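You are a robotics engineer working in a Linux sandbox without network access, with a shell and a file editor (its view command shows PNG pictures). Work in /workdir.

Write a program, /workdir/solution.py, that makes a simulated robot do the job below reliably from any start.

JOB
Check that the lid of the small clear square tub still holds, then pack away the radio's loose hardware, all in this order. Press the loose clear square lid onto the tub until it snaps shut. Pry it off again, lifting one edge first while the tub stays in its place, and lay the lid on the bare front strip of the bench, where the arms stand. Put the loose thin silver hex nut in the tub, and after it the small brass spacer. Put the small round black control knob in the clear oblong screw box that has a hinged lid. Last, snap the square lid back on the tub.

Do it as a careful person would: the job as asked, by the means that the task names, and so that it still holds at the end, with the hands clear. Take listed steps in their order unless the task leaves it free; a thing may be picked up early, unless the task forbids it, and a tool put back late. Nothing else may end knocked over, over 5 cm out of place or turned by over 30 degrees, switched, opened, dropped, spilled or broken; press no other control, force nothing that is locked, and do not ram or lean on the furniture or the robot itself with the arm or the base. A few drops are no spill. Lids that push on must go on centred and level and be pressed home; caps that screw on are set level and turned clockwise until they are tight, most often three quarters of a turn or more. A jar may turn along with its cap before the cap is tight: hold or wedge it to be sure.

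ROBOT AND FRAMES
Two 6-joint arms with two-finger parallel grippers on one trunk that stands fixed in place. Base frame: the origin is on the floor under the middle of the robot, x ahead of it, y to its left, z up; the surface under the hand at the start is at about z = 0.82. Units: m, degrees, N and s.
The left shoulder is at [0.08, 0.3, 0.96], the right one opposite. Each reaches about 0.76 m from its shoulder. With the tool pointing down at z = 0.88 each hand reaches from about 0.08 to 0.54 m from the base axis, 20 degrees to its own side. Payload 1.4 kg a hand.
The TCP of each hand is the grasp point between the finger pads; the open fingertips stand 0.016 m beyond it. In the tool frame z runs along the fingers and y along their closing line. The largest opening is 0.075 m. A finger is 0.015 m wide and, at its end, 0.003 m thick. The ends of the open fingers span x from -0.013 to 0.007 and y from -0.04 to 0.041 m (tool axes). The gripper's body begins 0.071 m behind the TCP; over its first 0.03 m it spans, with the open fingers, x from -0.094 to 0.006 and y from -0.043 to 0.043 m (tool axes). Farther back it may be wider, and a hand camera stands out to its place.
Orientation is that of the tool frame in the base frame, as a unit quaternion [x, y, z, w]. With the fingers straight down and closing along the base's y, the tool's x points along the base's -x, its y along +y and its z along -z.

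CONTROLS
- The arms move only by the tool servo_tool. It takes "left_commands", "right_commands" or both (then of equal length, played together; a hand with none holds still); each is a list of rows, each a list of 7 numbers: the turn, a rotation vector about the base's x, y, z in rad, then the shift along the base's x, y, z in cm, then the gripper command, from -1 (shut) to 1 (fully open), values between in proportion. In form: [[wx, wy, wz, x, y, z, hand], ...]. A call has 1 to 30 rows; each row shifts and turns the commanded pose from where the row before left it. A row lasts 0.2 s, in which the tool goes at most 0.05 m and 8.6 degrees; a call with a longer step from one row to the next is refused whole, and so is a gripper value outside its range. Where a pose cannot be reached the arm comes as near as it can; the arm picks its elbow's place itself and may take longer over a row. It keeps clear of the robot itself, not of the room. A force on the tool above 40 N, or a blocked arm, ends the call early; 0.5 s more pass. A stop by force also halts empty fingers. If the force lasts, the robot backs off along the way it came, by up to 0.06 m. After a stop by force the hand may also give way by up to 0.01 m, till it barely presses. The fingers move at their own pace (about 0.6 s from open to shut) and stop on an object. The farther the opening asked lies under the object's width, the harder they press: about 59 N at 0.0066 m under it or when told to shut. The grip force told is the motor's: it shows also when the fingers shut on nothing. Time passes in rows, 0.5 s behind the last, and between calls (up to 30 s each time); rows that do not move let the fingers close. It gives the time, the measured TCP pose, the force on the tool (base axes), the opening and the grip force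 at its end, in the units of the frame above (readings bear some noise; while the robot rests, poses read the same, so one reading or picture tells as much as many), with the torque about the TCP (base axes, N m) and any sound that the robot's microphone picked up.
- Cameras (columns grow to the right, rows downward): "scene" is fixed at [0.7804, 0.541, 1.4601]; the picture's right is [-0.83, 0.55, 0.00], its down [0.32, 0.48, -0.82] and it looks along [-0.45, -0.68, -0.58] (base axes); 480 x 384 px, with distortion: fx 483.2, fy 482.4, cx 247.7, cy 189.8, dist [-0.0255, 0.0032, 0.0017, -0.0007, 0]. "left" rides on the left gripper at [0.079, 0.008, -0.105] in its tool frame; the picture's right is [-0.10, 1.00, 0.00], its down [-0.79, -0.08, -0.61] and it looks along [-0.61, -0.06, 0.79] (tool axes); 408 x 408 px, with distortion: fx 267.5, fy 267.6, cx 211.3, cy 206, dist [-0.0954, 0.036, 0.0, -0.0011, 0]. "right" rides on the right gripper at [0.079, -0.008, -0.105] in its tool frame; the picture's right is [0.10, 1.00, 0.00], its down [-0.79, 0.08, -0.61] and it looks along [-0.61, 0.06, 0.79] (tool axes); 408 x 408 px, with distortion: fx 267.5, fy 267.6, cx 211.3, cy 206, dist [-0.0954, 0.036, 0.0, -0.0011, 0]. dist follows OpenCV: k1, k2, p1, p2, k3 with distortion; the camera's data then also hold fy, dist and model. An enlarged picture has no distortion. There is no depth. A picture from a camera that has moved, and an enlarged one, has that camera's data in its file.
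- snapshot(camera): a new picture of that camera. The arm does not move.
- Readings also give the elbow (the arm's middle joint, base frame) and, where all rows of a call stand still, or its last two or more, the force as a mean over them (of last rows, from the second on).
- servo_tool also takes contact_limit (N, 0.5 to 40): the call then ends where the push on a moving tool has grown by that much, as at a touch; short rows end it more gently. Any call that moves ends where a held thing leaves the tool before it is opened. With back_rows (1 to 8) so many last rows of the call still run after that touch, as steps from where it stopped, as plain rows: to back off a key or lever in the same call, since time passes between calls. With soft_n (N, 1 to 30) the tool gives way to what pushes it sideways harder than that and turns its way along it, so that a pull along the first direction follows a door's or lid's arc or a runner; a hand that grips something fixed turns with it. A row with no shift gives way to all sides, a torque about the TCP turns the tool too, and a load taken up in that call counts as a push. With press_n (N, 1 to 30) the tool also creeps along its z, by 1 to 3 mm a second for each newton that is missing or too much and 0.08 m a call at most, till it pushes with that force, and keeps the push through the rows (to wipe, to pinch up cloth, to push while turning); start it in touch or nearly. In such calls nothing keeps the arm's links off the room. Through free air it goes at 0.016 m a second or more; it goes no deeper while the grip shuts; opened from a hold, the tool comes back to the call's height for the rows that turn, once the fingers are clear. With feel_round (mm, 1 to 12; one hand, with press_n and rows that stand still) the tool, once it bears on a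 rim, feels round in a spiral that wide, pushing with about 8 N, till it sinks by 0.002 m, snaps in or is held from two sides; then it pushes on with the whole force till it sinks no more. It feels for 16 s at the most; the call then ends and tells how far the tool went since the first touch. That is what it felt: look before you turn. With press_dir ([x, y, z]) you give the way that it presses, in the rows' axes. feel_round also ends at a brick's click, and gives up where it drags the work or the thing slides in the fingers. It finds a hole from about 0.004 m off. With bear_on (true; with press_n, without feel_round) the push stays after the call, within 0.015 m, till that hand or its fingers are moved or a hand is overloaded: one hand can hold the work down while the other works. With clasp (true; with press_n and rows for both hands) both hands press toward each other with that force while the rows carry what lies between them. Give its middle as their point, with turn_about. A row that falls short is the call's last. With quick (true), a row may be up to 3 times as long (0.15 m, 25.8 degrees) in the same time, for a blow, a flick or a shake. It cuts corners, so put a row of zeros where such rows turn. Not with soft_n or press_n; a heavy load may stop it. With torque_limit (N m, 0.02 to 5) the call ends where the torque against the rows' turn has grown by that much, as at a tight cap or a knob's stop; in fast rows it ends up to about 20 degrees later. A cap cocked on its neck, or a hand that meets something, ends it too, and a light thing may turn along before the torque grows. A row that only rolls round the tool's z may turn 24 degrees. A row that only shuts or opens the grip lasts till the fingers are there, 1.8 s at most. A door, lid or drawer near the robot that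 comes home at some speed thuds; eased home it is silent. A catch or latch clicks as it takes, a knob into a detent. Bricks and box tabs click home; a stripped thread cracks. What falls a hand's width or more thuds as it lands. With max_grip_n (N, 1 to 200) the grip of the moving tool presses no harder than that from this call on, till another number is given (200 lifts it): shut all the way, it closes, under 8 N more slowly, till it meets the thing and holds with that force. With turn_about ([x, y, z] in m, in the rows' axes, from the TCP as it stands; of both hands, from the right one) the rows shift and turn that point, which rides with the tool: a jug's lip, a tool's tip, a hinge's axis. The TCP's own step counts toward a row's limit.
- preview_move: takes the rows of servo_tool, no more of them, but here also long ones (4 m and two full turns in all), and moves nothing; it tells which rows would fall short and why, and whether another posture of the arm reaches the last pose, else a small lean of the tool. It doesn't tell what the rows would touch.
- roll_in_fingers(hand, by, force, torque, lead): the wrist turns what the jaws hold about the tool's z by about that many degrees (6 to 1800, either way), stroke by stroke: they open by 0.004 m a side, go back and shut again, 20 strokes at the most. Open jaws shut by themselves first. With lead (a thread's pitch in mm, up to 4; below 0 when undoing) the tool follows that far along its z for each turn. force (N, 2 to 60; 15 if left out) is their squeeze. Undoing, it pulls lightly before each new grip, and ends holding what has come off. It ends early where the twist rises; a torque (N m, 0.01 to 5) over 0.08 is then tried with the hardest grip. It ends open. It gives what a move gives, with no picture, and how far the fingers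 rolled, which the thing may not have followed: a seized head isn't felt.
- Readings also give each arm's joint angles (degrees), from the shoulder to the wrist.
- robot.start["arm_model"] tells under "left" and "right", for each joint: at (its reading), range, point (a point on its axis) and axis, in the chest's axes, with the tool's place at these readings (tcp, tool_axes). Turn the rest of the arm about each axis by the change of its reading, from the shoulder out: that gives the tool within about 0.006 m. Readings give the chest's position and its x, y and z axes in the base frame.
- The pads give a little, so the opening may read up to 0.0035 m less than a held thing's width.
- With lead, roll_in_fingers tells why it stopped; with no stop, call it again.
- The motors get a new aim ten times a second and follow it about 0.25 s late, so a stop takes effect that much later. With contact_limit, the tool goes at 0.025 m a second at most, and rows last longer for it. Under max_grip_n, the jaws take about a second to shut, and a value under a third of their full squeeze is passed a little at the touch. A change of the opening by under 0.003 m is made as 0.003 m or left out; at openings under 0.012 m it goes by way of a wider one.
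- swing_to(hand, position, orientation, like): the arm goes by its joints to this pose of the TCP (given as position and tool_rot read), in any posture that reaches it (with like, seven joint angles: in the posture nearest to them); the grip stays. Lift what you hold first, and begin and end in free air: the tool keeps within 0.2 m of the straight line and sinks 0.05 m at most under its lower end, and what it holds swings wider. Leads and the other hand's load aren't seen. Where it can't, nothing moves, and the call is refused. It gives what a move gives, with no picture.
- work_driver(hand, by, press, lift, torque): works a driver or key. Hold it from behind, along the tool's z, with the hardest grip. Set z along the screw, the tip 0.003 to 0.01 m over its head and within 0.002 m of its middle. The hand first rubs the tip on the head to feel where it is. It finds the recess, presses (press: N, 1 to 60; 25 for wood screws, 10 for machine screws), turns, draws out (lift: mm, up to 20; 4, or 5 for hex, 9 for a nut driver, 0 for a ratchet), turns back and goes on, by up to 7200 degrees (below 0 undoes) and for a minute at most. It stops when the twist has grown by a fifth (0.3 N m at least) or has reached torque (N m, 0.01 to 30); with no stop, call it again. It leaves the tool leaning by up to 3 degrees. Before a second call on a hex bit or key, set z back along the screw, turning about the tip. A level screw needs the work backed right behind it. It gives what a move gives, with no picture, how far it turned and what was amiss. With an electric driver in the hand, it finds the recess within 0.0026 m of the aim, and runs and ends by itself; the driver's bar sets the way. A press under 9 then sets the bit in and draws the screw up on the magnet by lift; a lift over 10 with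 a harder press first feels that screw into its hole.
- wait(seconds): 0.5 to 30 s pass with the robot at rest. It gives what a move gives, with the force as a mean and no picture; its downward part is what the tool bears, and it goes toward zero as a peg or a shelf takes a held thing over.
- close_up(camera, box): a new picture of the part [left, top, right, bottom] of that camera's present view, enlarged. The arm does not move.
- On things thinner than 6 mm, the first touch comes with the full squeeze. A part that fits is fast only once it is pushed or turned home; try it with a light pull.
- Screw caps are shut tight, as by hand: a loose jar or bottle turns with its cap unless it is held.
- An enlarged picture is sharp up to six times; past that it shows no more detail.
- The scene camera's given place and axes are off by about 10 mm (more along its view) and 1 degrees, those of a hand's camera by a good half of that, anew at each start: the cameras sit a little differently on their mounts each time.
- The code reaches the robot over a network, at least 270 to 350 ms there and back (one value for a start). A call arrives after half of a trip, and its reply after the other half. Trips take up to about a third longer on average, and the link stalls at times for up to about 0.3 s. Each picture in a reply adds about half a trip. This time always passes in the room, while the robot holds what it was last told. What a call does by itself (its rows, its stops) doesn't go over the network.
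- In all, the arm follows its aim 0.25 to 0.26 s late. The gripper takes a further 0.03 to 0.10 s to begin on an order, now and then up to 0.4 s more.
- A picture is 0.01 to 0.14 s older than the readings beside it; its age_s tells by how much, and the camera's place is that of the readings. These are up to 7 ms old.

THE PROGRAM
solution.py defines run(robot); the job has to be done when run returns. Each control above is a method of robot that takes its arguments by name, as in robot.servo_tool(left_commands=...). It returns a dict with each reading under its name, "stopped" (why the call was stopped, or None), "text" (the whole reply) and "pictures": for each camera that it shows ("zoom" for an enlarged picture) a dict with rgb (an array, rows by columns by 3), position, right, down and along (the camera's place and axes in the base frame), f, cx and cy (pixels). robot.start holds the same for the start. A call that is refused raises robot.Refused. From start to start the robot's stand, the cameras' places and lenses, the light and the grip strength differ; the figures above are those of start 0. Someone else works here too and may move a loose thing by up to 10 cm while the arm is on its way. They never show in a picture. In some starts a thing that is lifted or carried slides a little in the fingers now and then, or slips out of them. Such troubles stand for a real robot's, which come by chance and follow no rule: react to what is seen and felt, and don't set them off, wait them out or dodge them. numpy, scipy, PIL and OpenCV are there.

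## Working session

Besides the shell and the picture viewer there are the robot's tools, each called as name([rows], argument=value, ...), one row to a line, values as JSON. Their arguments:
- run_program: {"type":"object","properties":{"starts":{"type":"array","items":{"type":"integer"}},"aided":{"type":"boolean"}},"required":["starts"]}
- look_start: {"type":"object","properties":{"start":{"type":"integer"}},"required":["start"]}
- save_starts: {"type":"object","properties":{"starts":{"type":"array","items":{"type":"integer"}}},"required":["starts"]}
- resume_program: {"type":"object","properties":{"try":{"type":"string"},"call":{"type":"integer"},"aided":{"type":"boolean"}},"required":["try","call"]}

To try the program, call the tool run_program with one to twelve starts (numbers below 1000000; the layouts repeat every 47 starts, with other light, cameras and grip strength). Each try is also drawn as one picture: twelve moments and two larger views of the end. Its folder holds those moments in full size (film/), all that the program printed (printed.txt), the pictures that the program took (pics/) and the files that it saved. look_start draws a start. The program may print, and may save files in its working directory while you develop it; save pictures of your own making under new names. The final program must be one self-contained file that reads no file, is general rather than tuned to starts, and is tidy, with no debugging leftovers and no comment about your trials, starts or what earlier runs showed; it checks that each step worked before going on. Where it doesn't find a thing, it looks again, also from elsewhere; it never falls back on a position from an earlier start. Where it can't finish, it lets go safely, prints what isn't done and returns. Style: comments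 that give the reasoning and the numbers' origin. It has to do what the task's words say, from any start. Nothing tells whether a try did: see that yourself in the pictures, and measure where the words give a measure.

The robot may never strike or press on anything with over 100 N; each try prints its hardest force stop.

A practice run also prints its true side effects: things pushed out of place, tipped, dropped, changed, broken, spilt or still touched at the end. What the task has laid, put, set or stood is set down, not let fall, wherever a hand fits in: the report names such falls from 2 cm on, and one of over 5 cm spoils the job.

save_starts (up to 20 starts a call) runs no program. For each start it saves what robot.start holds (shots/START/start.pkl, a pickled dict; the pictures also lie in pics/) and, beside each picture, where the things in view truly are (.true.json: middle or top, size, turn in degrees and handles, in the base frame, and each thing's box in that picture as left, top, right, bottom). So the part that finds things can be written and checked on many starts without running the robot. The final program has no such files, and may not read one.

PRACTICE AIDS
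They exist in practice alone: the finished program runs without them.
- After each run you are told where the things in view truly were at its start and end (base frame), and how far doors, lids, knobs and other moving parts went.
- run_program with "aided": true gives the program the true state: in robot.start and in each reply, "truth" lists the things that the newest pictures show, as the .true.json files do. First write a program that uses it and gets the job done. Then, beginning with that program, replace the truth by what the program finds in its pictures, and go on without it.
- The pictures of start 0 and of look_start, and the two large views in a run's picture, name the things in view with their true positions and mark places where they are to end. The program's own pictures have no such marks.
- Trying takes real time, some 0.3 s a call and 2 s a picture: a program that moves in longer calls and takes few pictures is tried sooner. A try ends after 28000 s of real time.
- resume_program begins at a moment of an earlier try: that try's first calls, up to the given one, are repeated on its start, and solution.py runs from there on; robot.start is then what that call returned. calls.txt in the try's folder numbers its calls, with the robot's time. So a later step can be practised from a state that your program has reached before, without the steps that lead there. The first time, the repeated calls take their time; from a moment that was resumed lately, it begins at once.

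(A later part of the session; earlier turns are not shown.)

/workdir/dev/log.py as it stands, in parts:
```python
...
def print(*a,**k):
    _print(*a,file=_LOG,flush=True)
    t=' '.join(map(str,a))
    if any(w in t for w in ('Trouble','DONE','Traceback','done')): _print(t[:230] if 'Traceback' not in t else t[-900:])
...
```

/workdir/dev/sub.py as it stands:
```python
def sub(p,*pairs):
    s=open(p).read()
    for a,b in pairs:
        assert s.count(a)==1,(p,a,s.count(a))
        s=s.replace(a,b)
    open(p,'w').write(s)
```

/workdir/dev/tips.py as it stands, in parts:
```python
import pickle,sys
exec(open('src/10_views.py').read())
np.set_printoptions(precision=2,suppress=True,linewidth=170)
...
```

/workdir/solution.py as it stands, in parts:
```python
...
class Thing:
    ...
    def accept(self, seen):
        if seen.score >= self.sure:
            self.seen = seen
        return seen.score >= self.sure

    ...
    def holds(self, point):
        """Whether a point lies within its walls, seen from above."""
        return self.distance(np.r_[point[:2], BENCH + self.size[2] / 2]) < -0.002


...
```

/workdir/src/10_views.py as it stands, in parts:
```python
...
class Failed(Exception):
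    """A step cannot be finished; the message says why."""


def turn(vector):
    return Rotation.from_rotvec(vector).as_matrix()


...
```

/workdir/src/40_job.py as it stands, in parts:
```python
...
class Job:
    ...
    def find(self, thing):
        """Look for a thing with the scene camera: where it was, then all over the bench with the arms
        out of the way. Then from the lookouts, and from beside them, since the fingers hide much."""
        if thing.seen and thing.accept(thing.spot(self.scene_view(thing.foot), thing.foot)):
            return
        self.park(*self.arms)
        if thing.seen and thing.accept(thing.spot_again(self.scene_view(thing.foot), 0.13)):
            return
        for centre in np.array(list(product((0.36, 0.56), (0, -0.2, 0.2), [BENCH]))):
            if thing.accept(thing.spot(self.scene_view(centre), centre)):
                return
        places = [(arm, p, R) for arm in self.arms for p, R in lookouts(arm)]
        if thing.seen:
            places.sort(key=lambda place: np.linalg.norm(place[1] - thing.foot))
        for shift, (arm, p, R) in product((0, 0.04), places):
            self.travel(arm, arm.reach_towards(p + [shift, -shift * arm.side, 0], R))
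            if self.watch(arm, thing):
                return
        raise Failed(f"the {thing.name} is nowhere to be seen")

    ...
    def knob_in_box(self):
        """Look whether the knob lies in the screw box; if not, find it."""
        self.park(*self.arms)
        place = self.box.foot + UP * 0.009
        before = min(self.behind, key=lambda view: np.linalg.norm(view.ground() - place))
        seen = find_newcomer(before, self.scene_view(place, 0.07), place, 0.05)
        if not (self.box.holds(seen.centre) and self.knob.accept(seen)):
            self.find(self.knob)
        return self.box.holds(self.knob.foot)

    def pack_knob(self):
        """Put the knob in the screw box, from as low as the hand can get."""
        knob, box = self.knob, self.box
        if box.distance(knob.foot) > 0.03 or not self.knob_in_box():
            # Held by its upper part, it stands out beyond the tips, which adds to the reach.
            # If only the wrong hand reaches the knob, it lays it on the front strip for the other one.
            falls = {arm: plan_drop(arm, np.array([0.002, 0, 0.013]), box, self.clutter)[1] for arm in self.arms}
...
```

View /workdir/m0.png

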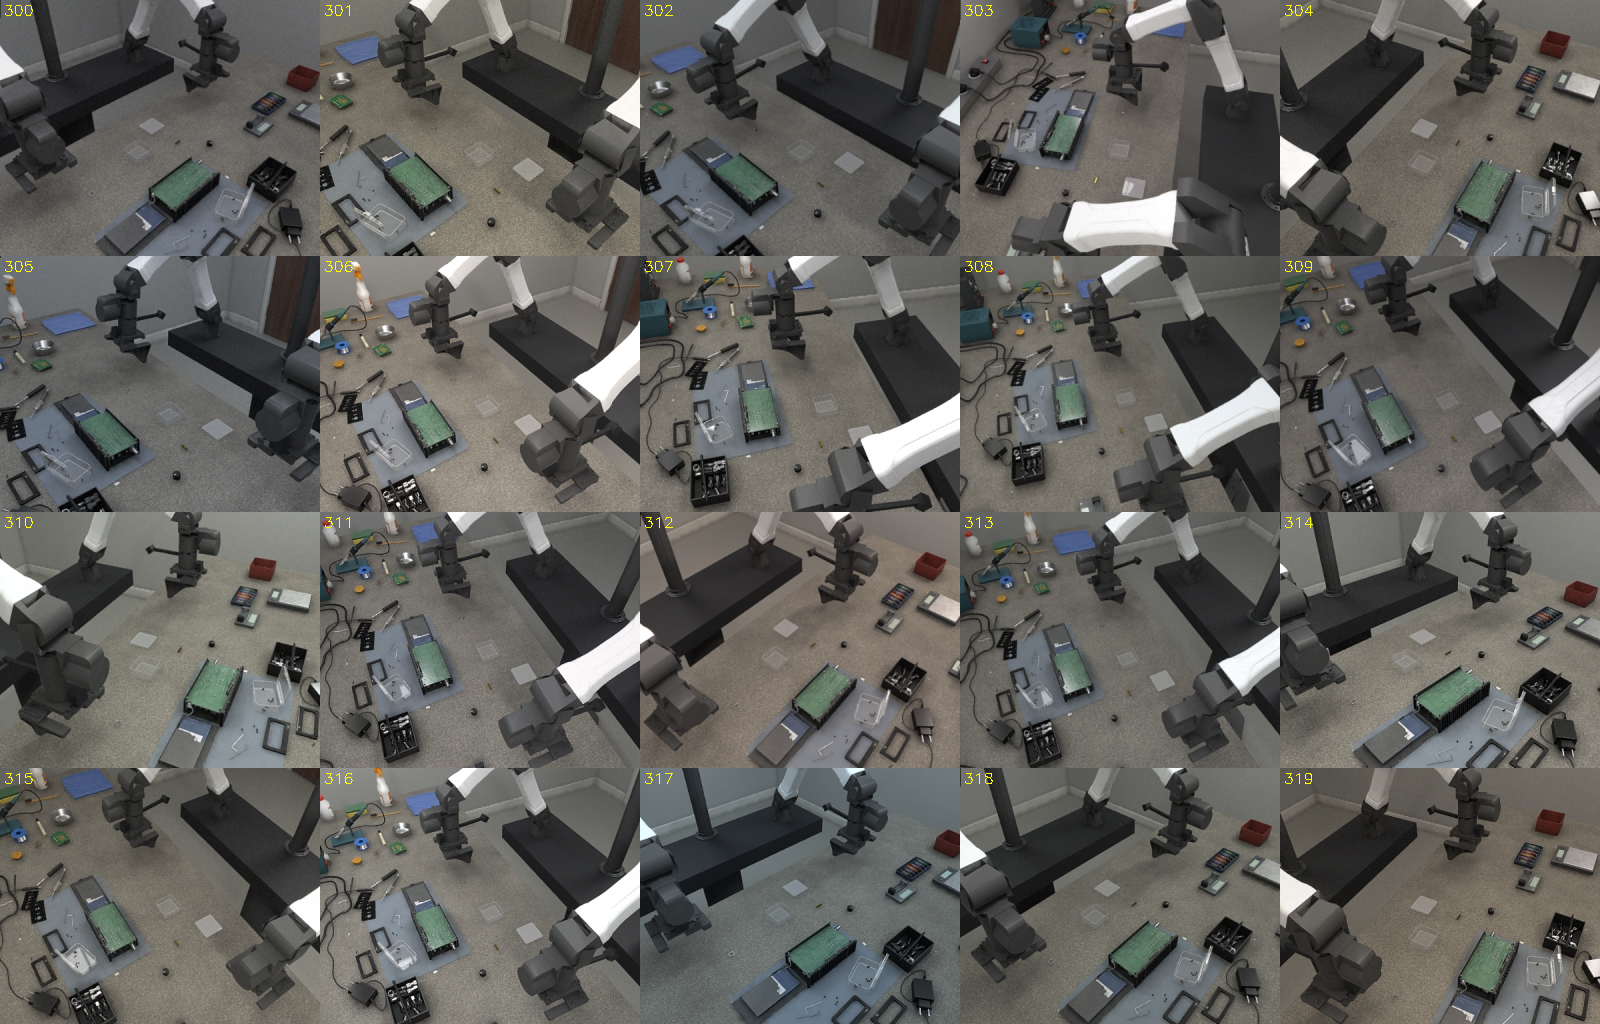

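```bash
cd /workdir && python3 - <<'EOF'
import sys; sys.path.insert(0,'dev')
from sub import sub
sub('src/40_job.py',
('''        if not (self.box.holds(seen.centre) and self.knob.accept(seen)):
            self.find(self.knob)
        return self.box.holds(self.knob.foot)
''','''        if not (self.box.holds(seen.centre) and self.knob.accept(seen)):
            try:
                self.find(self.knob)
            except Lost:
                # Only the scene camera sees into the box, and glare on the open lid can blind it.
                if not self.box.holds(self.knob.foot):
                    raise
                print("The knob cannot be made out in the screw box, but was let go there and shows nowhere else.")
        return self.box.holds(self.knob.foot)
'''),
('''        raise Failed(f"the {thing.name} is nowhere to be seen")''','''        raise Lost(f"the {thing.name} is nowhere to be seen")'''))
sub('src/10_views.py',
('''    """A step cannot be finished; the message says why."""
''','''    """A step cannot be finished; the message says why."""


class Lost(Failed):
    """A thing does not show from anywhere."""
'''))
EOF
./mk.sh final && awk 'length>118' solution.py; md5sum solution.py
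```

```text
343f2185279fa4104727f48d36baf54c  solution.py
```

run_program(starts=[72006,303,309,315,316,301])

```text
start 72006: the program ran to its end; ended at 464 s after 241 calls; force stops 0; side effects: none; picture: runs/043_start72006/film.png
truly, at the start (base frame, m): clear nut tub middle [0.42, 0.01, 0.832], turned -90.0 degrees; thin hex nut middle [0.445, -0.17, 0.821], turned -90.0 degrees; brass spacer middle [0.465, 0.13, 0.823], turned -90.0 degrees; spare control knob middle [0.54, 0.19, 0.827], turned -90.0 degrees; clear screw box middle [0.723, 0.036, 0.834], turned -72.0 degrees; clear tub lid middle [0.35, 0.13, 0.822], turned -90.0 degrees; tester's sliding jaw middle [0.584, 0.336, 0.842], slid to -0.0 (shut 0.0, open 0.006); cell tester middle [0.599, 0.37, 0.833], turned -90.0 degrees; black AA cell middle [0.555, 0.46, 0.829], turned 2.0 degrees; purple AA cell middle [0.555, 0.48, 0.829], turned 0.0 degrees; battery pack middle [0.605, -0.157, 0.829], turned -89.0 degrees; back cover middle [0.61, -0.166, 0.824], turned -89.0 degrees; orange AA cell middle [0.555, 0.5, 0.829], turned -2.0 degrees; blue cell tray middle [0.555, 0.51, 0.827], turned -90.0 degrees; red AA cell middle [0.555, 0.52, 0.829], turned 2.0 degrees; green filter board middle [0.6, -0.48, 0.826], turned -82.0 degrees
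truly, at the end (base frame, m): clear nut tub middle [0.423, 0.008, 0.832], turned -92.0 degrees; thin hex nut middle [0.424, -0.004, 0.822], turned -30.0 degrees; brass spacer middle [0.416, 0.022, 0.824], turned -93.0 degrees; spare control knob middle [0.738, 0.035, 0.832], turned -77.0 degrees; clear screw box middle [0.723, 0.036, 0.834], turned -72.0 degrees; black AA cell middle [0.555, 0.46, 0.829], turned 2.0 degrees; tester's sliding jaw middle [0.584, 0.336, 0.842], slid to -0.0 (shut 0.0, open 0.006); purple AA cell middle [0.555, 0.48, 0.829], turned 0.0 degrees; orange AA cell middle [0.555, 0.5, 0.829], turned -2.0 degrees; blue cell tray middle [0.555, 0.51, 0.827], turned -90.0 degrees; cell tester middle [0.599, 0.37, 0.833], turned -90.0 degrees; red AA cell middle [0.555, 0.52, 0.829], turned 2.0 degrees; green filter board middle [0.6, -0.48, 0.826], turned -82.0 degrees; steel dish middle [0.55, -0.585, 0.834], turned -90.0 degrees; clear tub lid middle [0.423, 0.008, 0.843], turned -92.0 degrees; battery pack middle [0.605, -0.157, 0.829], turned -89.0 degrees
truly, parts that move: tester's sliding jaw slides from 0 (shut) to 6 (open) mm: -0 at the start, -0 to -0 on the way, -0 at the end; clear screw box lid turns from 0 (shut) to 175 (open) degrees: 95 at the start, 95 to 95 on the way, 95 at the end
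All done.

start 303: the program ran to its end; ended at 467 s after 245 calls; force stops 0; side effects: none; picture: runs/043_start303/film.png
truly, at the start (base frame, m): clear nut tub middle [0.42, -0.09, 0.832], turned -90.0 degrees; thin hex nut middle [0.445, -0.27, 0.821], turned -90.0 degrees; brass spacer middle [0.465, 0.03, 0.823], turned -90.0 degrees; spare control knob middle [0.54, 0.09, 0.827], turned -90.0 degrees; clear screw box middle [0.723, -0.064, 0.834], turned -72.0 degrees; black AA cell middle [0.555, 0.36, 0.829], turned 2.0 degrees; purple AA cell middle [0.555, 0.38, 0.829], turned 0.0 degrees; blue cell tray middle [0.555, 0.41, 0.827], turned -90.0 degrees; tester's sliding jaw middle [0.584, 0.236, 0.842], slid to -0.0 (shut 0.0, open 0.006); cell tester middle [0.599, 0.27, 0.833], turned -90.0 degrees; battery pack middle [0.605, -0.257, 0.829], turned -89.0 degrees; back cover middle [0.61, -0.266, 0.824], turned -89.0 degrees; clear tub lid middle [0.35, 0.03, 0.822], turned -90.0 degrees; precision screwdriver middle [0.685, -0.366, 0.825], turned -131.0 degrees; open radio middle [0.61, -0.094, 0.845], turned -90.0 degrees; silicone work mat middle [0.668, -0.158, 0.822], turned -87.0 degrees
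truly, at the end (base frame, m): clear nut tub middle [0.416, -0.094, 0.832], turned -93.0 degrees; thin hex nut middle [0.402, -0.096, 0.822], turned -122.0 degrees; brass spacer middle [0.421, -0.093, 0.824], turned -90.0 degrees; spare control knob middle [0.699, -0.041, 0.83], turned -148.0 degrees; clear screw box middle [0.723, -0.063, 0.834], turned -72.0 degrees; clear tub lid middle [0.416, -0.094, 0.843], turned -92.0 degrees; battery pack middle [0.605, -0.257, 0.829], turned -89.0 degrees; tester's sliding jaw middle [0.584, 0.236, 0.842], slid to -0.0 (shut 0.0, open 0.006); back cover middle [0.61, -0.266, 0.824], turned -89.0 degrees; cell tester middle [0.599, 0.27, 0.833], turned -90.0 degrees; green filter board middle [0.6, -0.58, 0.826], turned -82.0 degrees; precision screwdriver middle [0.685, -0.366, 0.825], turned -131.0 degrees; small hex driver middle [0.693, -0.422, 0.826], turned -154.0 degrees; open radio middle [0.61, -0.094, 0.845], turned -90.0 degrees; steel dish middle [0.55, -0.685, 0.834], turned -90.0 degrees; silicone work mat middle [0.668, -0.158, 0.822], turned -87.0 degrees
truly, parts that move: tester's sliding jaw slides from 0 (shut) to 6 (open) mm: -0 at the start, -0 to -0 on the way, -0 at the end; clear screw box lid turns from 0 (shut) to 175 (open) degrees: 95 at the start, 95 to 95 on the way, 95 at the end
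All done.

start 309: the program ran to its end; ended at 474 s after 258 calls; force stops 0; side effects: none; picture: runs/043_start309/film.png
truly, at the start (base frame, m): clear nut tub middle [0.42, 0.01, 0.832], turned -90.0 degrees; thin hex nut middle [0.445, -0.17, 0.821], turned -90.0 degrees; brass spacer middle [0.465, 0.13, 0.823], turned -90.0 degrees; spare control knob middle [0.54, 0.19, 0.827], turned -90.0 degrees; clear screw box middle [0.723, 0.036, 0.834], turned -72.0 degrees; clear tub lid middle [0.35, 0.13, 0.822], turned -90.0 degrees; tester's sliding jaw middle [0.584, 0.336, 0.842], slid to -0.0 (shut 0.0, open 0.006); cell tester middle [0.599, 0.37, 0.833], turned -90.0 degrees; purple AA cell middle [0.555, 0.48, 0.829], turned 0.0 degrees; orange AA cell middle [0.555, 0.5, 0.829], turned -2.0 degrees; back cover middle [0.61, -0.166, 0.824], turned -89.0 degrees; battery pack middle [0.605, -0.157, 0.829], turned -89.0 degrees; blue cell tray middle [0.555, 0.51, 0.827], turned -90.0 degrees; red AA cell middle [0.555, 0.52, 0.829], turned 2.0 degrees; green filter board middle [0.6, -0.48, 0.826], turned -82.0 degrees; small hex driver middle [0.693, -0.322, 0.826], turned -154.0 degrees
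truly, at the end (base frame, m): clear nut tub middle [0.421, 0.011, 0.832], turned -90.0 degrees; thin hex nut middle [0.41, 0.015, 0.822], turned -119.0 degrees; brass spacer middle [0.419, -0.003, 0.824], turned 180.0 degrees; spare control knob middle [0.736, 0.024, 0.832], turned 106.0 degrees; clear screw box middle [0.723, 0.036, 0.834], turned -72.0 degrees; tester's sliding jaw middle [0.584, 0.336, 0.842], slid to -0.0 (shut 0.0, open 0.006); cell tester middle [0.599, 0.37, 0.833], turned -90.0 degrees; green filter board middle [0.6, -0.48, 0.826], turned -82.0 degrees; steel dish middle [0.55, -0.585, 0.834], turned -90.0 degrees; clear tub lid middle [0.421, 0.011, 0.843], turned -90.0 degrees; battery pack middle [0.605, -0.157, 0.829], turned -89.0 degrees; back cover middle [0.61, -0.166, 0.824], turned -89.0 degrees; small hex driver middle [0.693, -0.322, 0.826], turned -154.0 degrees; precision screwdriver middle [0.685, -0.266, 0.825], turned -131.0 degrees; flux pen middle [0.642, -0.583, 0.826], turned 0.0 degrees
truly, parts that move: tester's sliding jaw slides from 0 (shut) to 6 (open) mm: -0 at the start, -0 to -0 on the way, -0 at the end; scale's tare key slides from 0 (shut) to 2 (open) mm: -0 at the start, -0 to -0 on the way, -0 at the end; clear screw box lid turns from 0 (shut) to 175 (open) degrees: 95 at the start, 95 to 95 on the way, 95 at the end
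All done.

start 315: the program ran to its end; ended at 508 s after 268 calls; force stops 0; side effects: none; picture: runs/043_start315/film.png
truly, at the start (base frame, m): clear nut tub middle [0.47, -0.04, 0.832], turned -90.0 degrees; thin hex nut middle [0.495, -0.22, 0.821], turned -90.0 degrees; brass spacer middle [0.515, 0.08, 0.823], turned -90.0 degrees; spare control knob middle [0.59, 0.14, 0.827], turned -90.0 degrees; clear screw box middle [0.773, -0.014, 0.834], turned -72.0 degrees; clear tub lid middle [0.4, 0.08, 0.822], turned -90.0 degrees; tester's sliding jaw middle [0.634, 0.286, 0.842], slid to -0.0 (shut 0.0, open 0.006); cell tester middle [0.649, 0.32, 0.833], turned -90.0 degrees; blue cell tray middle [0.605, 0.46, 0.827], turned -90.0 degrees; battery pack middle [0.655, -0.207, 0.829], turned -89.0 degrees; back cover middle [0.66, -0.216, 0.824], turned -89.0 degrees; green AA cell middle [0.605, 0.51, 0.829], turned -2.0 degrees; precision screwdriver middle [0.735, -0.316, 0.825], turned -131.0 degrees; small hex driver middle [0.743, -0.372, 0.826], turned -154.0 degrees; green filter board middle [0.65, -0.53, 0.826], turned -82.0 degrees; open radio middle [0.66, -0.044, 0.845], turned -90.0 degrees
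truly, at the end (base frame, m): clear nut tub middle [0.471, -0.046, 0.832], turned -90.0 degrees; thin hex nut middle [0.46, -0.044, 0.822], turned -119.0 degrees; brass spacer middle [0.472, -0.064, 0.824], turned 178.0 degrees; spare control knob middle [0.764, 0.002, 0.832], turned 7.0 degrees; clear screw box middle [0.773, -0.014, 0.834], turned -72.0 degrees; tester's sliding jaw middle [0.634, 0.286, 0.842], slid to -0.0 (shut 0.0, open 0.006); clear tub lid middle [0.471, -0.046, 0.843], turned -90.0 degrees; cell tester middle [0.649, 0.32, 0.833], turned -90.0 degrees; battery pack middle [0.655, -0.207, 0.829], turned -89.0 degrees; green filter board middle [0.65, -0.53, 0.826], turned -82.0 degrees; back cover middle [0.66, -0.216, 0.824], turned -89.0 degrees; steel dish middle [0.6, -0.635, 0.834], turned -90.0 degrees; small hex driver middle [0.743, -0.372, 0.826], turned -154.0 degrees; precision screwdriver middle [0.735, -0.316, 0.825], turned -131.0 degrees
truly, parts that move: tester's sliding jaw slides from 0 (shut) to 6 (open) mm: -0 at the start, -0 to -0 on the way, -0 at the end; clear screw box lid turns from 0 (shut) to 175 (open) degrees: 95 at the start, 95 to 95 on the way, 95 at the end
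All done.

start 316: the program ran to its end; ended at 465 s after 247 calls; force stops 0; side effects: none; picture: runs/043_start316/film.png
truly, at the start (base frame, m): clear nut tub middle [0.42, -0.04, 0.832], turned -90.0 degrees; thin hex nut middle [0.445, -0.22, 0.821], turned -90.0 degrees; brass spacer middle [0.465, 0.08, 0.823], turned -90.0 degrees; spare control knob middle [0.54, 0.14, 0.827], turned -90.0 degrees; clear screw box middle [0.723, -0.014, 0.834], turned -72.0 degrees; tester's sliding jaw middle [0.584, 0.286, 0.842], slid to -0.0 (shut 0.0, open 0.006); cell tester middle [0.599, 0.32, 0.833], turned -90.0 degrees; orange AA cell middle [0.555, 0.45, 0.829], turned -2.0 degrees; clear tub lid middle [0.35, 0.08, 0.822], turned -90.0 degrees; battery pack middle [0.605, -0.207, 0.829], turned -89.0 degrees; blue cell tray middle [0.555, 0.46, 0.827], turned -90.0 degrees; back cover middle [0.61, -0.216, 0.824], turned -89.0 degrees; red AA cell middle [0.555, 0.47, 0.829], turned 2.0 degrees; blue AA cell middle [0.555, 0.49, 0.829], turned 0.0 degrees; precision screwdriver middle [0.685, -0.316, 0.825], turned -131.0 degrees; small hex driver middle [0.693, -0.372, 0.826], turned -154.0 degrees
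truly, at the end (base frame, m): clear nut tub middle [0.419, -0.042, 0.832], turned -92.0 degrees; thin hex nut middle [0.405, -0.046, 0.822], turned -120.0 degrees; brass spacer middle [0.427, -0.036, 0.824], turned -4.0 degrees; spare control knob middle [0.728, -0.014, 0.83], turned -111.0 degrees; clear screw box middle [0.723, -0.014, 0.834], turned -72.0 degrees; tester's sliding jaw middle [0.584, 0.286, 0.842], slid to -0.0 (shut 0.0, open 0.006); cell tester middle [0.599, 0.32, 0.833], turned -90.0 degrees; clear tub lid middle [0.419, -0.042, 0.843], turned -92.0 degrees; battery pack middle [0.605, -0.207, 0.829], turned -89.0 degrees; back cover middle [0.61, -0.216, 0.824], turned -89.0 degrees; green filter board middle [0.6, -0.53, 0.826], turned -82.0 degrees; small hex driver middle [0.693, -0.372, 0.826], turned -154.0 degrees; steel dish middle [0.55, -0.635, 0.834], turned -90.0 degrees; precision screwdriver middle [0.685, -0.316, 0.825], turned -131.0 degrees
truly, parts that move: tester's sliding jaw slides from 0 (shut) to 6 (open) mm: -0 at the start, -0 to -0 on the way, -0 at the end; scale's tare key slides from 0 (shut) to 2 (open) mm: -0 at the start, -0 to -0 on the way, -0 at the end; clear screw box lid turns from 0 (shut) to 175 (open) degrees: 95 at the start, 95 to 95 on the way, 95 at the end
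All done.

start 301: the program ran to its end; ended at 454 s after 240 calls; force stops 0; side effects: none; picture: runs/043_start301/film.png
truly, at the start (base frame, m): clear nut tub middle [0.42, -0.04, 0.832], turned -90.0 degrees; thin hex nut middle [0.445, -0.22, 0.821], turned -90.0 degrees; brass spacer middle [0.465, 0.08, 0.823], turned -90.0 degrees; spare control knob middle [0.54, 0.14, 0.827], turned -90.0 degrees; clear screw box middle [0.723, -0.014, 0.834], turned -72.0 degrees; tester's sliding jaw middle [0.584, 0.286, 0.842], slid to -0.0 (shut 0.0, open 0.006); cell tester middle [0.599, 0.32, 0.833], turned -90.0 degrees; blue cell tray middle [0.555, 0.46, 0.827], turned -90.0 degrees; red AA cell middle [0.555, 0.47, 0.829], turned 2.0 degrees; clear tub lid middle [0.35, 0.08, 0.822], turned -90.0 degrees; battery pack middle [0.605, -0.207, 0.829], turned -89.0 degrees; back cover middle [0.61, -0.216, 0.824], turned -89.0 degrees; blue AA cell middle [0.555, 0.49, 0.829], turned 0.0 degrees; green AA cell middle [0.555, 0.51, 0.829], turned -2.0 degrees; precision screwdriver middle [0.685, -0.316, 0.825], turned -131.0 degrees; small hex driver middle [0.693, -0.372, 0.826], turned -154.0 degrees
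truly, at the end (base frame, m): clear nut tub middle [0.424, -0.043, 0.832], turned -92.0 degrees; thin hex nut middle [0.413, -0.047, 0.822], turned -121.0 degrees; brass spacer middle [0.43, -0.035, 0.824], turned -2.0 degrees; spare control knob middle [0.732, -0.025, 0.832], turned -35.0 degrees; clear screw box middle [0.723, -0.013, 0.834], turned -72.0 degrees; tester's sliding jaw middle [0.584, 0.286, 0.842], slid to -0.0 (shut 0.0, open 0.006); cell tester middle [0.599, 0.32, 0.833], turned -90.0 degrees; clear tub lid middle [0.424, -0.043, 0.843], turned 177.0 degrees; battery pack middle [0.605, -0.207, 0.829], turned -89.0 degrees; back cover middle [0.61, -0.216, 0.824], turned -89.0 degrees; green filter board middle [0.6, -0.53, 0.826], turned -82.0 degrees; steel dish middle [0.55, -0.635, 0.834], turned -90.0 degrees; small hex driver middle [0.693, -0.372, 0.826], turned -154.0 degrees; precision screwdriver middle [0.685, -0.316, 0.825], turned -131.0 degrees
truly, parts that move: tester's sliding jaw slides from 0 (shut) to 6 (open) mm: -0 at the start, -0 to -0 on the way, -0 at the end; clear screw box lid turns from 0 (shut) to 175 (open) degrees: 95 at the start, 95 to 95 on the way, 95 at the end
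All done.
```

run_program(starts=[5807,14142,27182,61803,141421,314159,577215,866025])

```text
start 5807: the program ran to its end; ended at 502 s after 275 calls; force stops 0; side effects: none; picture: runs/044_start5807/film.png
truly, at the start (base frame, m): clear nut tub middle [0.42, -0.09, 0.832], turned -90.0 degrees; thin hex nut middle [0.445, -0.27, 0.821], turned -90.0 degrees; brass spacer middle [0.465, 0.03, 0.823], turned -90.0 degrees; spare control knob middle [0.54, 0.09, 0.827], turned -90.0 degrees; clear screw box middle [0.723, -0.064, 0.834], turned -72.0 degrees; black AA cell middle [0.555, 0.36, 0.829], turned 2.0 degrees; purple AA cell middle [0.555, 0.38, 0.829], turned 0.0 degrees; blue cell tray middle [0.555, 0.41, 0.827], turned -90.0 degrees; tester's sliding jaw middle [0.584, 0.236, 0.842], slid to -0.0 (shut 0.0, open 0.006); cell tester middle [0.599, 0.27, 0.833], turned -90.0 degrees; battery pack middle [0.605, -0.257, 0.829], turned -89.0 degrees; back cover middle [0.61, -0.266, 0.824], turned -89.0 degrees; clear tub lid middle [0.35, 0.03, 0.822], turned -90.0 degrees; precision screwdriver middle [0.685, -0.366, 0.825], turned -131.0 degrees; open radio middle [0.61, -0.094, 0.845], turned -90.0 degrees; small hex driver middle [0.693, -0.422, 0.826], turned -154.0 degrees
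truly, at the end (base frame, m): clear nut tub middle [0.423, -0.096, 0.832], turned -94.0 degrees; thin hex nut middle [0.41, -0.098, 0.822], turned -119.0 degrees; brass spacer middle [0.429, -0.085, 0.824], turned -94.0 degrees; spare control knob middle [0.744, -0.077, 0.831], turned -127.0 degrees; clear screw box middle [0.723, -0.064, 0.834], turned -72.0 degrees; clear tub lid middle [0.423, -0.096, 0.843], turned 177.0 degrees; tester's sliding jaw middle [0.584, 0.236, 0.842], slid to -0.0 (shut 0.0, open 0.006); cell tester middle [0.599, 0.27, 0.833], turned -90.0 degrees; battery pack middle [0.605, -0.257, 0.829], turned -89.0 degrees; back cover middle [0.61, -0.266, 0.824], turned -89.0 degrees; green filter board middle [0.6, -0.58, 0.826], turned -82.0 degrees; precision screwdriver middle [0.685, -0.366, 0.825], turned -131.0 degrees; small hex driver middle [0.693, -0.422, 0.826], turned -154.0 degrees; open radio middle [0.61, -0.094, 0.845], turned -90.0 degrees; steel dish middle [0.55, -0.685, 0.834], turned -90.0 degrees; silicone work mat middle [0.668, -0.158, 0.822], turned -87.0 degrees
truly, parts that move: tester's sliding jaw slides from 0 (shut) to 6 (open) mm: -0 at the start, -0 to -0 on the way, -0 at the end; clear screw box lid turns from 0 (shut) to 175 (open) degrees: 95 at the start, 95 to 95 on the way, 95 at the end
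All done.

start 14142: the program ran to its end; ended at 442 s after 228 calls; force stops 0; side effects: none; picture: runs/044_start14142/film.png
truly, at the start (base frame, m): clear nut tub middle [0.42, -0.04, 0.832], turned -90.0 degrees; thin hex nut middle [0.445, -0.22, 0.821], turned -90.0 degrees; brass spacer middle [0.465, 0.08, 0.823], turned -90.0 degrees; spare control knob middle [0.54, 0.14, 0.827], turned -90.0 degrees; clear screw box middle [0.723, -0.014, 0.834], turned -72.0 degrees; cell tester middle [0.599, 0.32, 0.833], turned -90.0 degrees; orange AA cell middle [0.555, 0.45, 0.829], turned -2.0 degrees; clear tub lid middle [0.35, 0.08, 0.822], turned -90.0 degrees; battery pack middle [0.605, -0.207, 0.829], turned -89.0 degrees; blue cell tray middle [0.555, 0.46, 0.827], turned -90.0 degrees; back cover middle [0.61, -0.216, 0.824], turned -89.0 degrees; red AA cell middle [0.555, 0.47, 0.829], turned 2.0 degrees; blue AA cell middle [0.555, 0.49, 0.829], turned 0.0 degrees; green AA cell middle [0.555, 0.51, 0.829], turned -2.0 degrees; precision screwdriver middle [0.685, -0.316, 0.825], turned -131.0 degrees; small hex driver middle [0.693, -0.372, 0.826], turned -154.0 degrees
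truly, at the end (base frame, m): clear nut tub middle [0.417, -0.038, 0.832], turned -90.0 degrees; thin hex nut middle [0.42, -0.051, 0.822], turned -31.0 degrees; brass spacer middle [0.404, -0.044, 0.824], turned -1.0 degrees; spare control knob middle [0.719, -0.035, 0.832], turned -6.0 degrees; clear screw box middle [0.723, -0.014, 0.834], turned -72.0 degrees; tester's sliding jaw middle [0.584, 0.286, 0.842], slid to -0.0 (shut 0.0, open 0.006); cell tester middle [0.599, 0.32, 0.833], turned -90.0 degrees; clear tub lid middle [0.417, -0.038, 0.843], turned 180.0 degrees; battery pack middle [0.606, -0.207, 0.829], turned -89.0 degrees; back cover middle [0.61, -0.216, 0.824], turned -89.0 degrees; green filter board middle [0.6, -0.53, 0.826], turned -82.0 degrees; white battery wire middle [0.582, -0.134, 0.842]; steel dish middle [0.55, -0.635, 0.834], turned -90.0 degrees; small hex driver middle [0.693, -0.372, 0.826], turned -154.0 degrees; precision screwdriver middle [0.685, -0.316, 0.825], turned -131.0 degrees
truly, parts that move: tester's sliding jaw slides from 0 (shut) to 6 (open) mm: -0 at the start, -0 to -0 on the way, -0 at the end; clear screw box lid turns from 0 (shut) to 175 (open) degrees: 95 at the start, 95 to 95 on the way, 95 at the end
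All done.

start 27182: the program ran to its end; ended at 440 s after 229 calls; force stops 0; side effects: none; picture: runs/044_start27182/film.png
truly, at the start (base frame, m): clear nut tub middle [0.42, -0.09, 0.832], turned -90.0 degrees; thin hex nut middle [0.445, -0.27, 0.821], turned -90.0 degrees; brass spacer middle [0.465, 0.03, 0.823], turned -90.0 degrees; spare control knob middle [0.54, 0.09, 0.827], turned -90.0 degrees; clear screw box middle [0.723, -0.064, 0.834], turned -72.0 degrees; black AA cell middle [0.555, 0.36, 0.829], turned 2.0 degrees; purple AA cell middle [0.555, 0.38, 0.829], turned 0.0 degrees; orange AA cell middle [0.555, 0.4, 0.829], turned -2.0 degrees; tester's sliding jaw middle [0.584, 0.236, 0.842], slid to -0.0 (shut 0.0, open 0.006); blue cell tray middle [0.555, 0.41, 0.827], turned -90.0 degrees; red AA cell middle [0.555, 0.42, 0.829], turned 2.0 degrees; cell tester middle [0.599, 0.27, 0.833], turned -90.0 degrees; blue AA cell middle [0.555, 0.44, 0.829], turned 0.0 degrees; battery pack middle [0.605, -0.257, 0.829], turned -89.0 degrees; back cover middle [0.61, -0.266, 0.824], turned -89.0 degrees; white battery wire middle [0.582, -0.184, 0.842]
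truly, at the end (base frame, m): clear nut tub middle [0.422, -0.096, 0.832], turned -92.0 degrees; thin hex nut middle [0.408, -0.099, 0.822], turned -119.0 degrees; brass spacer middle [0.429, -0.086, 0.824], turned -92.0 degrees; spare control knob middle [0.716, -0.051, 0.832], turned -37.0 degrees; clear screw box middle [0.724, -0.063, 0.834], turned -72.0 degrees; black AA cell middle [0.555, 0.36, 0.829], turned 2.0 degrees; purple AA cell middle [0.555, 0.38, 0.829], turned 0.0 degrees; orange AA cell middle [0.555, 0.4, 0.829], turned -2.0 degrees; red AA cell middle [0.555, 0.42, 0.829], turned 2.0 degrees; blue cell tray middle [0.555, 0.41, 0.827], turned -90.0 degrees; blue AA cell middle [0.555, 0.44, 0.829], turned 0.0 degrees; green AA cell middle [0.555, 0.46, 0.829], turned -2.0 degrees; clear tub lid middle [0.422, -0.096, 0.843], turned -92.0 degrees; tester's sliding jaw middle [0.584, 0.236, 0.842], slid to -0.0 (shut 0.0, open 0.006); cell tester middle [0.599, 0.27, 0.833], turned -90.0 degrees; battery pack middle [0.605, -0.257, 0.829], turned -89.0 degrees
truly, parts that move: tester's sliding jaw slides from 0 (shut) to 6 (open) mm: -0 at the start, -0 to -0 on the way, -0 at the end; clear screw box lid turns from 0 (shut) to 175 (open) degrees: 95 at the start, 95 to 95 on the way, 95 at the end
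All done.

start 61803: the program ran to its end; ended at 503 s after 264 calls; force stops 0; side effects: none; picture: runs/044_start61803/film.png
truly, at the start (base frame, m): clear nut tub middle [0.42, -0.04, 0.832], turned -90.0 degrees; thin hex nut middle [0.445, -0.22, 0.821], turned -90.0 degrees; brass spacer middle [0.465, 0.08, 0.823], turned -90.0 degrees; spare control knob middle [0.54, 0.14, 0.827], turned -90.0 degrees; clear screw box middle [0.723, -0.014, 0.834], turned -72.0 degrees; tester's sliding jaw middle [0.584, 0.286, 0.842], slid to -0.0 (shut 0.0, open 0.006); cell tester middle [0.599, 0.32, 0.833], turned -90.0 degrees; clear tub lid middle [0.35, 0.08, 0.822], turned -90.0 degrees; blue cell tray middle [0.555, 0.46, 0.827], turned -90.0 degrees; red AA cell middle [0.555, 0.47, 0.829], turned 2.0 degrees; battery pack middle [0.605, -0.207, 0.829], turned -89.0 degrees; back cover middle [0.61, -0.216, 0.824], turned -89.0 degrees; blue AA cell middle [0.555, 0.49, 0.829], turned 0.0 degrees; green AA cell middle [0.555, 0.51, 0.829], turned -2.0 degrees; precision screwdriver middle [0.685, -0.316, 0.825], turned -131.0 degrees; small hex driver middle [0.693, -0.372, 0.826], turned -154.0 degrees
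truly, at the end (base frame, m): clear nut tub middle [0.423, -0.041, 0.832], turned -94.0 degrees; thin hex nut middle [0.426, -0.051, 0.822], turned -49.0 degrees; brass spacer middle [0.414, -0.03, 0.824], turned -95.0 degrees; spare control knob middle [0.728, -0.038, 0.832], turned 79.0 degrees; clear screw box middle [0.723, -0.013, 0.834], turned -72.0 degrees; tester's sliding jaw middle [0.584, 0.286, 0.842], slid to -0.0 (shut 0.0, open 0.006); cell tester middle [0.599, 0.32, 0.833], turned -90.0 degrees; clear tub lid middle [0.423, -0.041, 0.843], turned -95.0 degrees; battery pack middle [0.605, -0.207, 0.829], turned -89.0 degrees; back cover middle [0.61, -0.216, 0.824], turned -89.0 degrees; green filter board middle [0.6, -0.53, 0.826], turned -82.0 degrees; steel dish middle [0.55, -0.635, 0.834], turned -90.0 degrees; small hex driver middle [0.693, -0.372, 0.826], turned -154.0 degrees; precision screwdriver middle [0.685, -0.316, 0.825], turned -131.0 degrees
truly, parts that move: tester's sliding jaw slides from 0 (shut) to 6 (open) mm: -0 at the start, -0 to -0 on the way, -0 at the end; clear screw box lid turns from 0 (shut) to 175 (open) degrees: 95 at the start, 95 to 95 on the way, 95 at the end
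Trouble while trying to put the nut in the tub: stopped in row 8 (right hand): the held thing left the tool; the commanded pose is now the measured one.
Trouble while trying to put the nut in the tub: stopped in row 12 (right hand): the held thing left the tool; the commanded pose is now the measured one.
All done.

start 141421: the program ran to its end; ended at 443 s after 229 calls; force stops 0; side effects: none; picture: runs/044_start141421/film.png
truly, at the start (base frame, m): clear nut tub middle [0.42, -0.04, 0.832], turned -90.0 degrees; thin hex nut middle [0.445, -0.22, 0.821], turned -90.0 degrees; brass spacer middle [0.465, 0.08, 0.823], turned -90.0 degrees; spare control knob middle [0.54, 0.14, 0.827], turned -90.0 degrees; clear screw box middle [0.723, -0.014, 0.834], turned -72.0 degrees; tester's sliding jaw middle [0.584, 0.286, 0.842], slid to -0.0 (shut 0.0, open 0.006); black AA cell middle [0.555, 0.41, 0.829], turned 2.0 degrees; cell tester middle [0.599, 0.32, 0.833], turned -90.0 degrees; purple AA cell middle [0.555, 0.43, 0.829], turned 0.0 degrees; orange AA cell middle [0.555, 0.45, 0.829], turned -2.0 degrees; clear tub lid middle [0.35, 0.08, 0.822], turned -90.0 degrees; blue cell tray middle [0.555, 0.46, 0.827], turned -90.0 degrees; battery pack middle [0.605, -0.207, 0.829], turned -89.0 degrees; back cover middle [0.61, -0.216, 0.824], turned -89.0 degrees; red AA cell middle [0.555, 0.47, 0.829], turned 2.0 degrees; blue AA cell middle [0.555, 0.49, 0.829], turned 0.0 degrees
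truly, at the end (base frame, m): clear nut tub middle [0.423, -0.042, 0.832], turned -89.0 degrees; thin hex nut middle [0.412, -0.045, 0.822], turned -120.0 degrees; brass spacer middle [0.429, -0.035, 0.824], turned 1.0 degrees; spare control knob middle [0.73, -0.021, 0.832], turned 40.0 degrees; clear screw box middle [0.723, -0.014, 0.834], turned -72.0 degrees; black AA cell middle [0.555, 0.41, 0.829], turned 2.0 degrees; purple AA cell middle [0.555, 0.43, 0.829], turned 0.0 degrees; orange AA cell middle [0.555, 0.45, 0.829], turned -2.0 degrees; blue cell tray middle [0.555, 0.46, 0.827], turned -90.0 degrees; red AA cell middle [0.555, 0.47, 0.829], turned 2.0 degrees; blue AA cell middle [0.555, 0.49, 0.829], turned 0.0 degrees; tester's sliding jaw middle [0.584, 0.286, 0.842], slid to -0.0 (shut 0.0, open 0.006); green AA cell middle [0.555, 0.51, 0.829], turned -2.0 degrees; cell tester middle [0.599, 0.32, 0.833], turned -90.0 degrees; clear tub lid middle [0.423, -0.042, 0.843], turned -179.0 degrees; battery pack middle [0.605, -0.207, 0.829], turned -89.0 degrees
truly, parts that move: tester's sliding jaw slides from 0 (shut) to 6 (open) mm: -0 at the start, -0 to -0 on the way, -0 at the end; clear screw box lid turns from 0 (shut) to 175 (open) degrees: 95 at the start, 95 to 95 on the way, 95 at the end
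All done.

start 314159: the program ran to its end; ended at 459 s after 233 calls; force stops 0; side effects: none; picture: runs/044_start314159/film.png
truly, at the start (base frame, m): clear nut tub middle [0.42, -0.09, 0.832], turned -90.0 degrees; thin hex nut middle [0.445, -0.27, 0.821], turned -90.0 degrees; brass spacer middle [0.465, 0.03, 0.823], turned -90.0 degrees; spare control knob middle [0.54, 0.09, 0.827], turned -90.0 degrees; clear screw box middle [0.723, -0.064, 0.834], turned -72.0 degrees; black AA cell middle [0.555, 0.36, 0.829], turned 2.0 degrees; purple AA cell middle [0.555, 0.38, 0.829], turned 0.0 degrees; orange AA cell middle [0.555, 0.4, 0.829], turned -2.0 degrees; tester's sliding jaw middle [0.584, 0.236, 0.842], slid to -0.0 (shut 0.0, open 0.006); blue cell tray middle [0.555, 0.41, 0.827], turned -90.0 degrees; red AA cell middle [0.555, 0.42, 0.829], turned 2.0 degrees; cell tester middle [0.599, 0.27, 0.833], turned -90.0 degrees; blue AA cell middle [0.555, 0.44, 0.829], turned 0.0 degrees; battery pack middle [0.605, -0.257, 0.829], turned -89.0 degrees; white battery wire middle [0.582, -0.184, 0.842]; back cover middle [0.61, -0.266, 0.824], turned -89.0 degrees
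truly, at the end (base frame, m): clear nut tub middle [0.418, -0.091, 0.832], turned -90.0 degrees; thin hex nut middle [0.407, -0.094, 0.822], turned -119.0 degrees; brass spacer middle [0.429, -0.086, 0.824], turned 1.0 degrees; spare control knob middle [0.731, -0.054, 0.832], turned -109.0 degrees; clear screw box middle [0.723, -0.064, 0.834], turned -72.0 degrees; black AA cell middle [0.555, 0.36, 0.829], turned 2.0 degrees; purple AA cell middle [0.555, 0.38, 0.829], turned 0.0 degrees; orange AA cell middle [0.555, 0.4, 0.829], turned -2.0 degrees; red AA cell middle [0.555, 0.42, 0.829], turned 2.0 degrees; blue cell tray middle [0.555, 0.41, 0.827], turned -90.0 degrees; blue AA cell middle [0.555, 0.44, 0.829], turned 0.0 degrees; green AA cell middle [0.555, 0.46, 0.829], turned -2.0 degrees; clear tub lid middle [0.418, -0.091, 0.843], turned -179.0 degrees; tester's sliding jaw middle [0.584, 0.236, 0.842], slid to -0.0 (shut 0.0, open 0.006); cell tester middle [0.599, 0.27, 0.833], turned -90.0 degrees; battery pack middle [0.605, -0.257, 0.829], turned -89.0 degrees
truly, parts that move: tester's sliding jaw slides from 0 (shut) to 6 (open) mm: -0 at the start, -0 to -0 on the way, -0 at the end; clear screw box lid turns from 0 (shut) to 175 (open) degrees: 95 at the start, 95 to 95 on the way, 95 at the end
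All done.

start 577215: the program ran to its end; ended at 955 s after 470 calls; force stops 0; side effects: radio was pushed out of place; picture: runs/044_start577215/film.png
truly, at the start (base frame, m): clear nut tub middle [0.47, -0.04, 0.832], turned -90.0 degrees; brass spacer middle [0.515, 0.08, 0.823], turned -90.0 degrees; spare control knob middle [0.59, 0.14, 0.827], turned -90.0 degrees; clear screw box middle [0.773, -0.014, 0.834], turned -72.0 degrees; clear tub lid middle [0.4, 0.08, 0.822], turned -90.0 degrees; tester's sliding jaw middle [0.634, 0.286, 0.842], slid to -0.0 (shut 0.0, open 0.006); cell tester middle [0.649, 0.32, 0.833], turned -90.0 degrees; battery pack middle [0.655, -0.207, 0.829], turned -89.0 degrees; back cover middle [0.66, -0.216, 0.824], turned -89.0 degrees; precision screwdriver middle [0.735, -0.316, 0.825], turned -131.0 degrees; small hex driver middle [0.743, -0.372, 0.826], turned -154.0 degrees; green filter board middle [0.65, -0.53, 0.826], turned -82.0 degrees; open radio middle [0.66, -0.044, 0.845], turned -90.0 degrees; silicone work mat middle [0.718, -0.108, 0.822], turned -87.0 degrees; steel dish middle [0.6, -0.635, 0.834], turned -90.0 degrees; bayonet coax adapter middle [0.785, 0.165, 0.828], turned -71.0 degrees
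truly, at the end (base frame, m): clear nut tub middle [0.471, -0.045, 0.832], turned -88.0 degrees; brass spacer middle [0.486, -0.043, 0.824], turned -87.0 degrees; spare control knob middle [0.386, 0.163, 0.827], turned -65.0 degrees; clear screw box middle [0.774, -0.014, 0.834], turned -72.0 degrees; black AA cell middle [0.605, 0.41, 0.829], turned 2.0 degrees; purple AA cell middle [0.605, 0.43, 0.829], turned 0.0 degrees; orange AA cell middle [0.605, 0.45, 0.829], turned -2.0 degrees; blue cell tray middle [0.605, 0.46, 0.827], turned -90.0 degrees; red AA cell middle [0.605, 0.47, 0.829], turned 2.0 degrees; blue AA cell middle [0.605, 0.49, 0.829], turned 0.0 degrees; green AA cell middle [0.605, 0.51, 0.829], turned -2.0 degrees; tester's sliding jaw middle [0.634, 0.286, 0.842], slid to -0.0 (shut 0.0, open 0.006); clear tub lid middle [0.383, 0.04, 0.822], turned -175.0 degrees; cell tester middle [0.649, 0.32, 0.833], turned -90.0 degrees; battery pack middle [0.656, -0.208, 0.829], turned -89.0 degrees; back cover middle [0.66, -0.216, 0.824], turned -89.0 degrees
truly, parts that move: tester's sliding jaw slides from 0 (shut) to 6 (open) mm: -0 at the start, -0 to -0 on the way, -0 at the end; clear screw box lid turns from 0 (shut) to 175 (open) degrees: 95 at the start, 95 to 95.3 on the way, 95.3 at the end
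Trouble while trying to snap the lid on the tub: the lid does not snap on.
Trouble while trying to put the knob in the screw box: the hand does not get low enough over the screw box.
Trouble while trying to put the knob in the screw box: the hand does not get low enough over the screw box.
Trouble while trying to put the knob in the screw box: the hand does not get low enough over the screw box.
Trouble while trying to put the knob in the screw box: the hand does not get low enough over the screw box.
Not done: put the knob in the screw box; snap the lid back on the tub.

start 866025: the program ran to its end; ended at 460 s after 237 calls; force stops 0; side effects: none; picture: runs/044_start866025/film.png
truly, at the start (base frame, m): clear nut tub middle [0.47, -0.04, 0.832], turned -90.0 degrees; thin hex nut middle [0.495, -0.22, 0.821], turned -90.0 degrees; brass spacer middle [0.515, 0.08, 0.823], turned -90.0 degrees; spare control knob middle [0.59, 0.14, 0.827], turned -90.0 degrees; clear screw box middle [0.773, -0.014, 0.834], turned -72.0 degrees; clear tub lid middle [0.4, 0.08, 0.822], turned -90.0 degrees; tester's sliding jaw middle [0.634, 0.286, 0.842], slid to -0.0 (shut 0.0, open 0.006); black AA cell middle [0.605, 0.41, 0.829], turned 2.0 degrees; purple AA cell middle [0.605, 0.43, 0.829], turned 0.0 degrees; cell tester middle [0.649, 0.32, 0.833], turned -90.0 degrees; orange AA cell middle [0.605, 0.45, 0.829], turned -2.0 degrees; blue cell tray middle [0.605, 0.46, 0.827], turned -90.0 degrees; red AA cell middle [0.605, 0.47, 0.829], turned 2.0 degrees; battery pack middle [0.655, -0.207, 0.829], turned -89.0 degrees; back cover middle [0.66, -0.216, 0.824], turned -89.0 degrees; blue AA cell middle [0.605, 0.49, 0.829], turned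 0.0 degrees
truly, at the end (base frame, m): clear nut tub middle [0.465, -0.042, 0.832], turned -87.0 degrees; thin hex nut middle [0.453, -0.04, 0.822], turned -118.0 degrees; brass spacer middle [0.475, -0.041, 0.824], turned -88.0 degrees; spare control knob middle [0.758, -0.009, 0.83], turned 74.0 degrees; clear screw box middle [0.773, -0.013, 0.834], turned -72.0 degrees; black AA cell middle [0.605, 0.41, 0.829], turned 2.0 degrees; purple AA cell middle [0.605, 0.43, 0.829], turned 0.0 degrees; orange AA cell middle [0.605, 0.45, 0.829], turned -2.0 degrees; blue cell tray middle [0.605, 0.46, 0.827], turned -90.0 degrees; red AA cell middle [0.605, 0.47, 0.829], turned 2.0 degrees; blue AA cell middle [0.605, 0.49, 0.829], turned 0.0 degrees; tester's sliding jaw middle [0.634, 0.286, 0.842], slid to -0.0 (shut 0.0, open 0.006); green AA cell middle [0.605, 0.51, 0.829], turned -2.0 degrees; clear tub lid middle [0.465, -0.042, 0.843], turned -87.0 degrees; cell tester middle [0.649, 0.32, 0.833], turned -90.0 degrees; battery pack middle [0.655, -0.207, 0.829], turned -89.0 degrees
truly, parts that move: tester's sliding jaw slides from 0 (shut) to 6 (open) mm: -0 at the start, -0 to -0 on the way, -0 at the end; clear screw box lid turns from 0 (shut) to 175 (open) degrees: 95 at the start, 95 to 95 on the way, 95 at the end
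All done.
```

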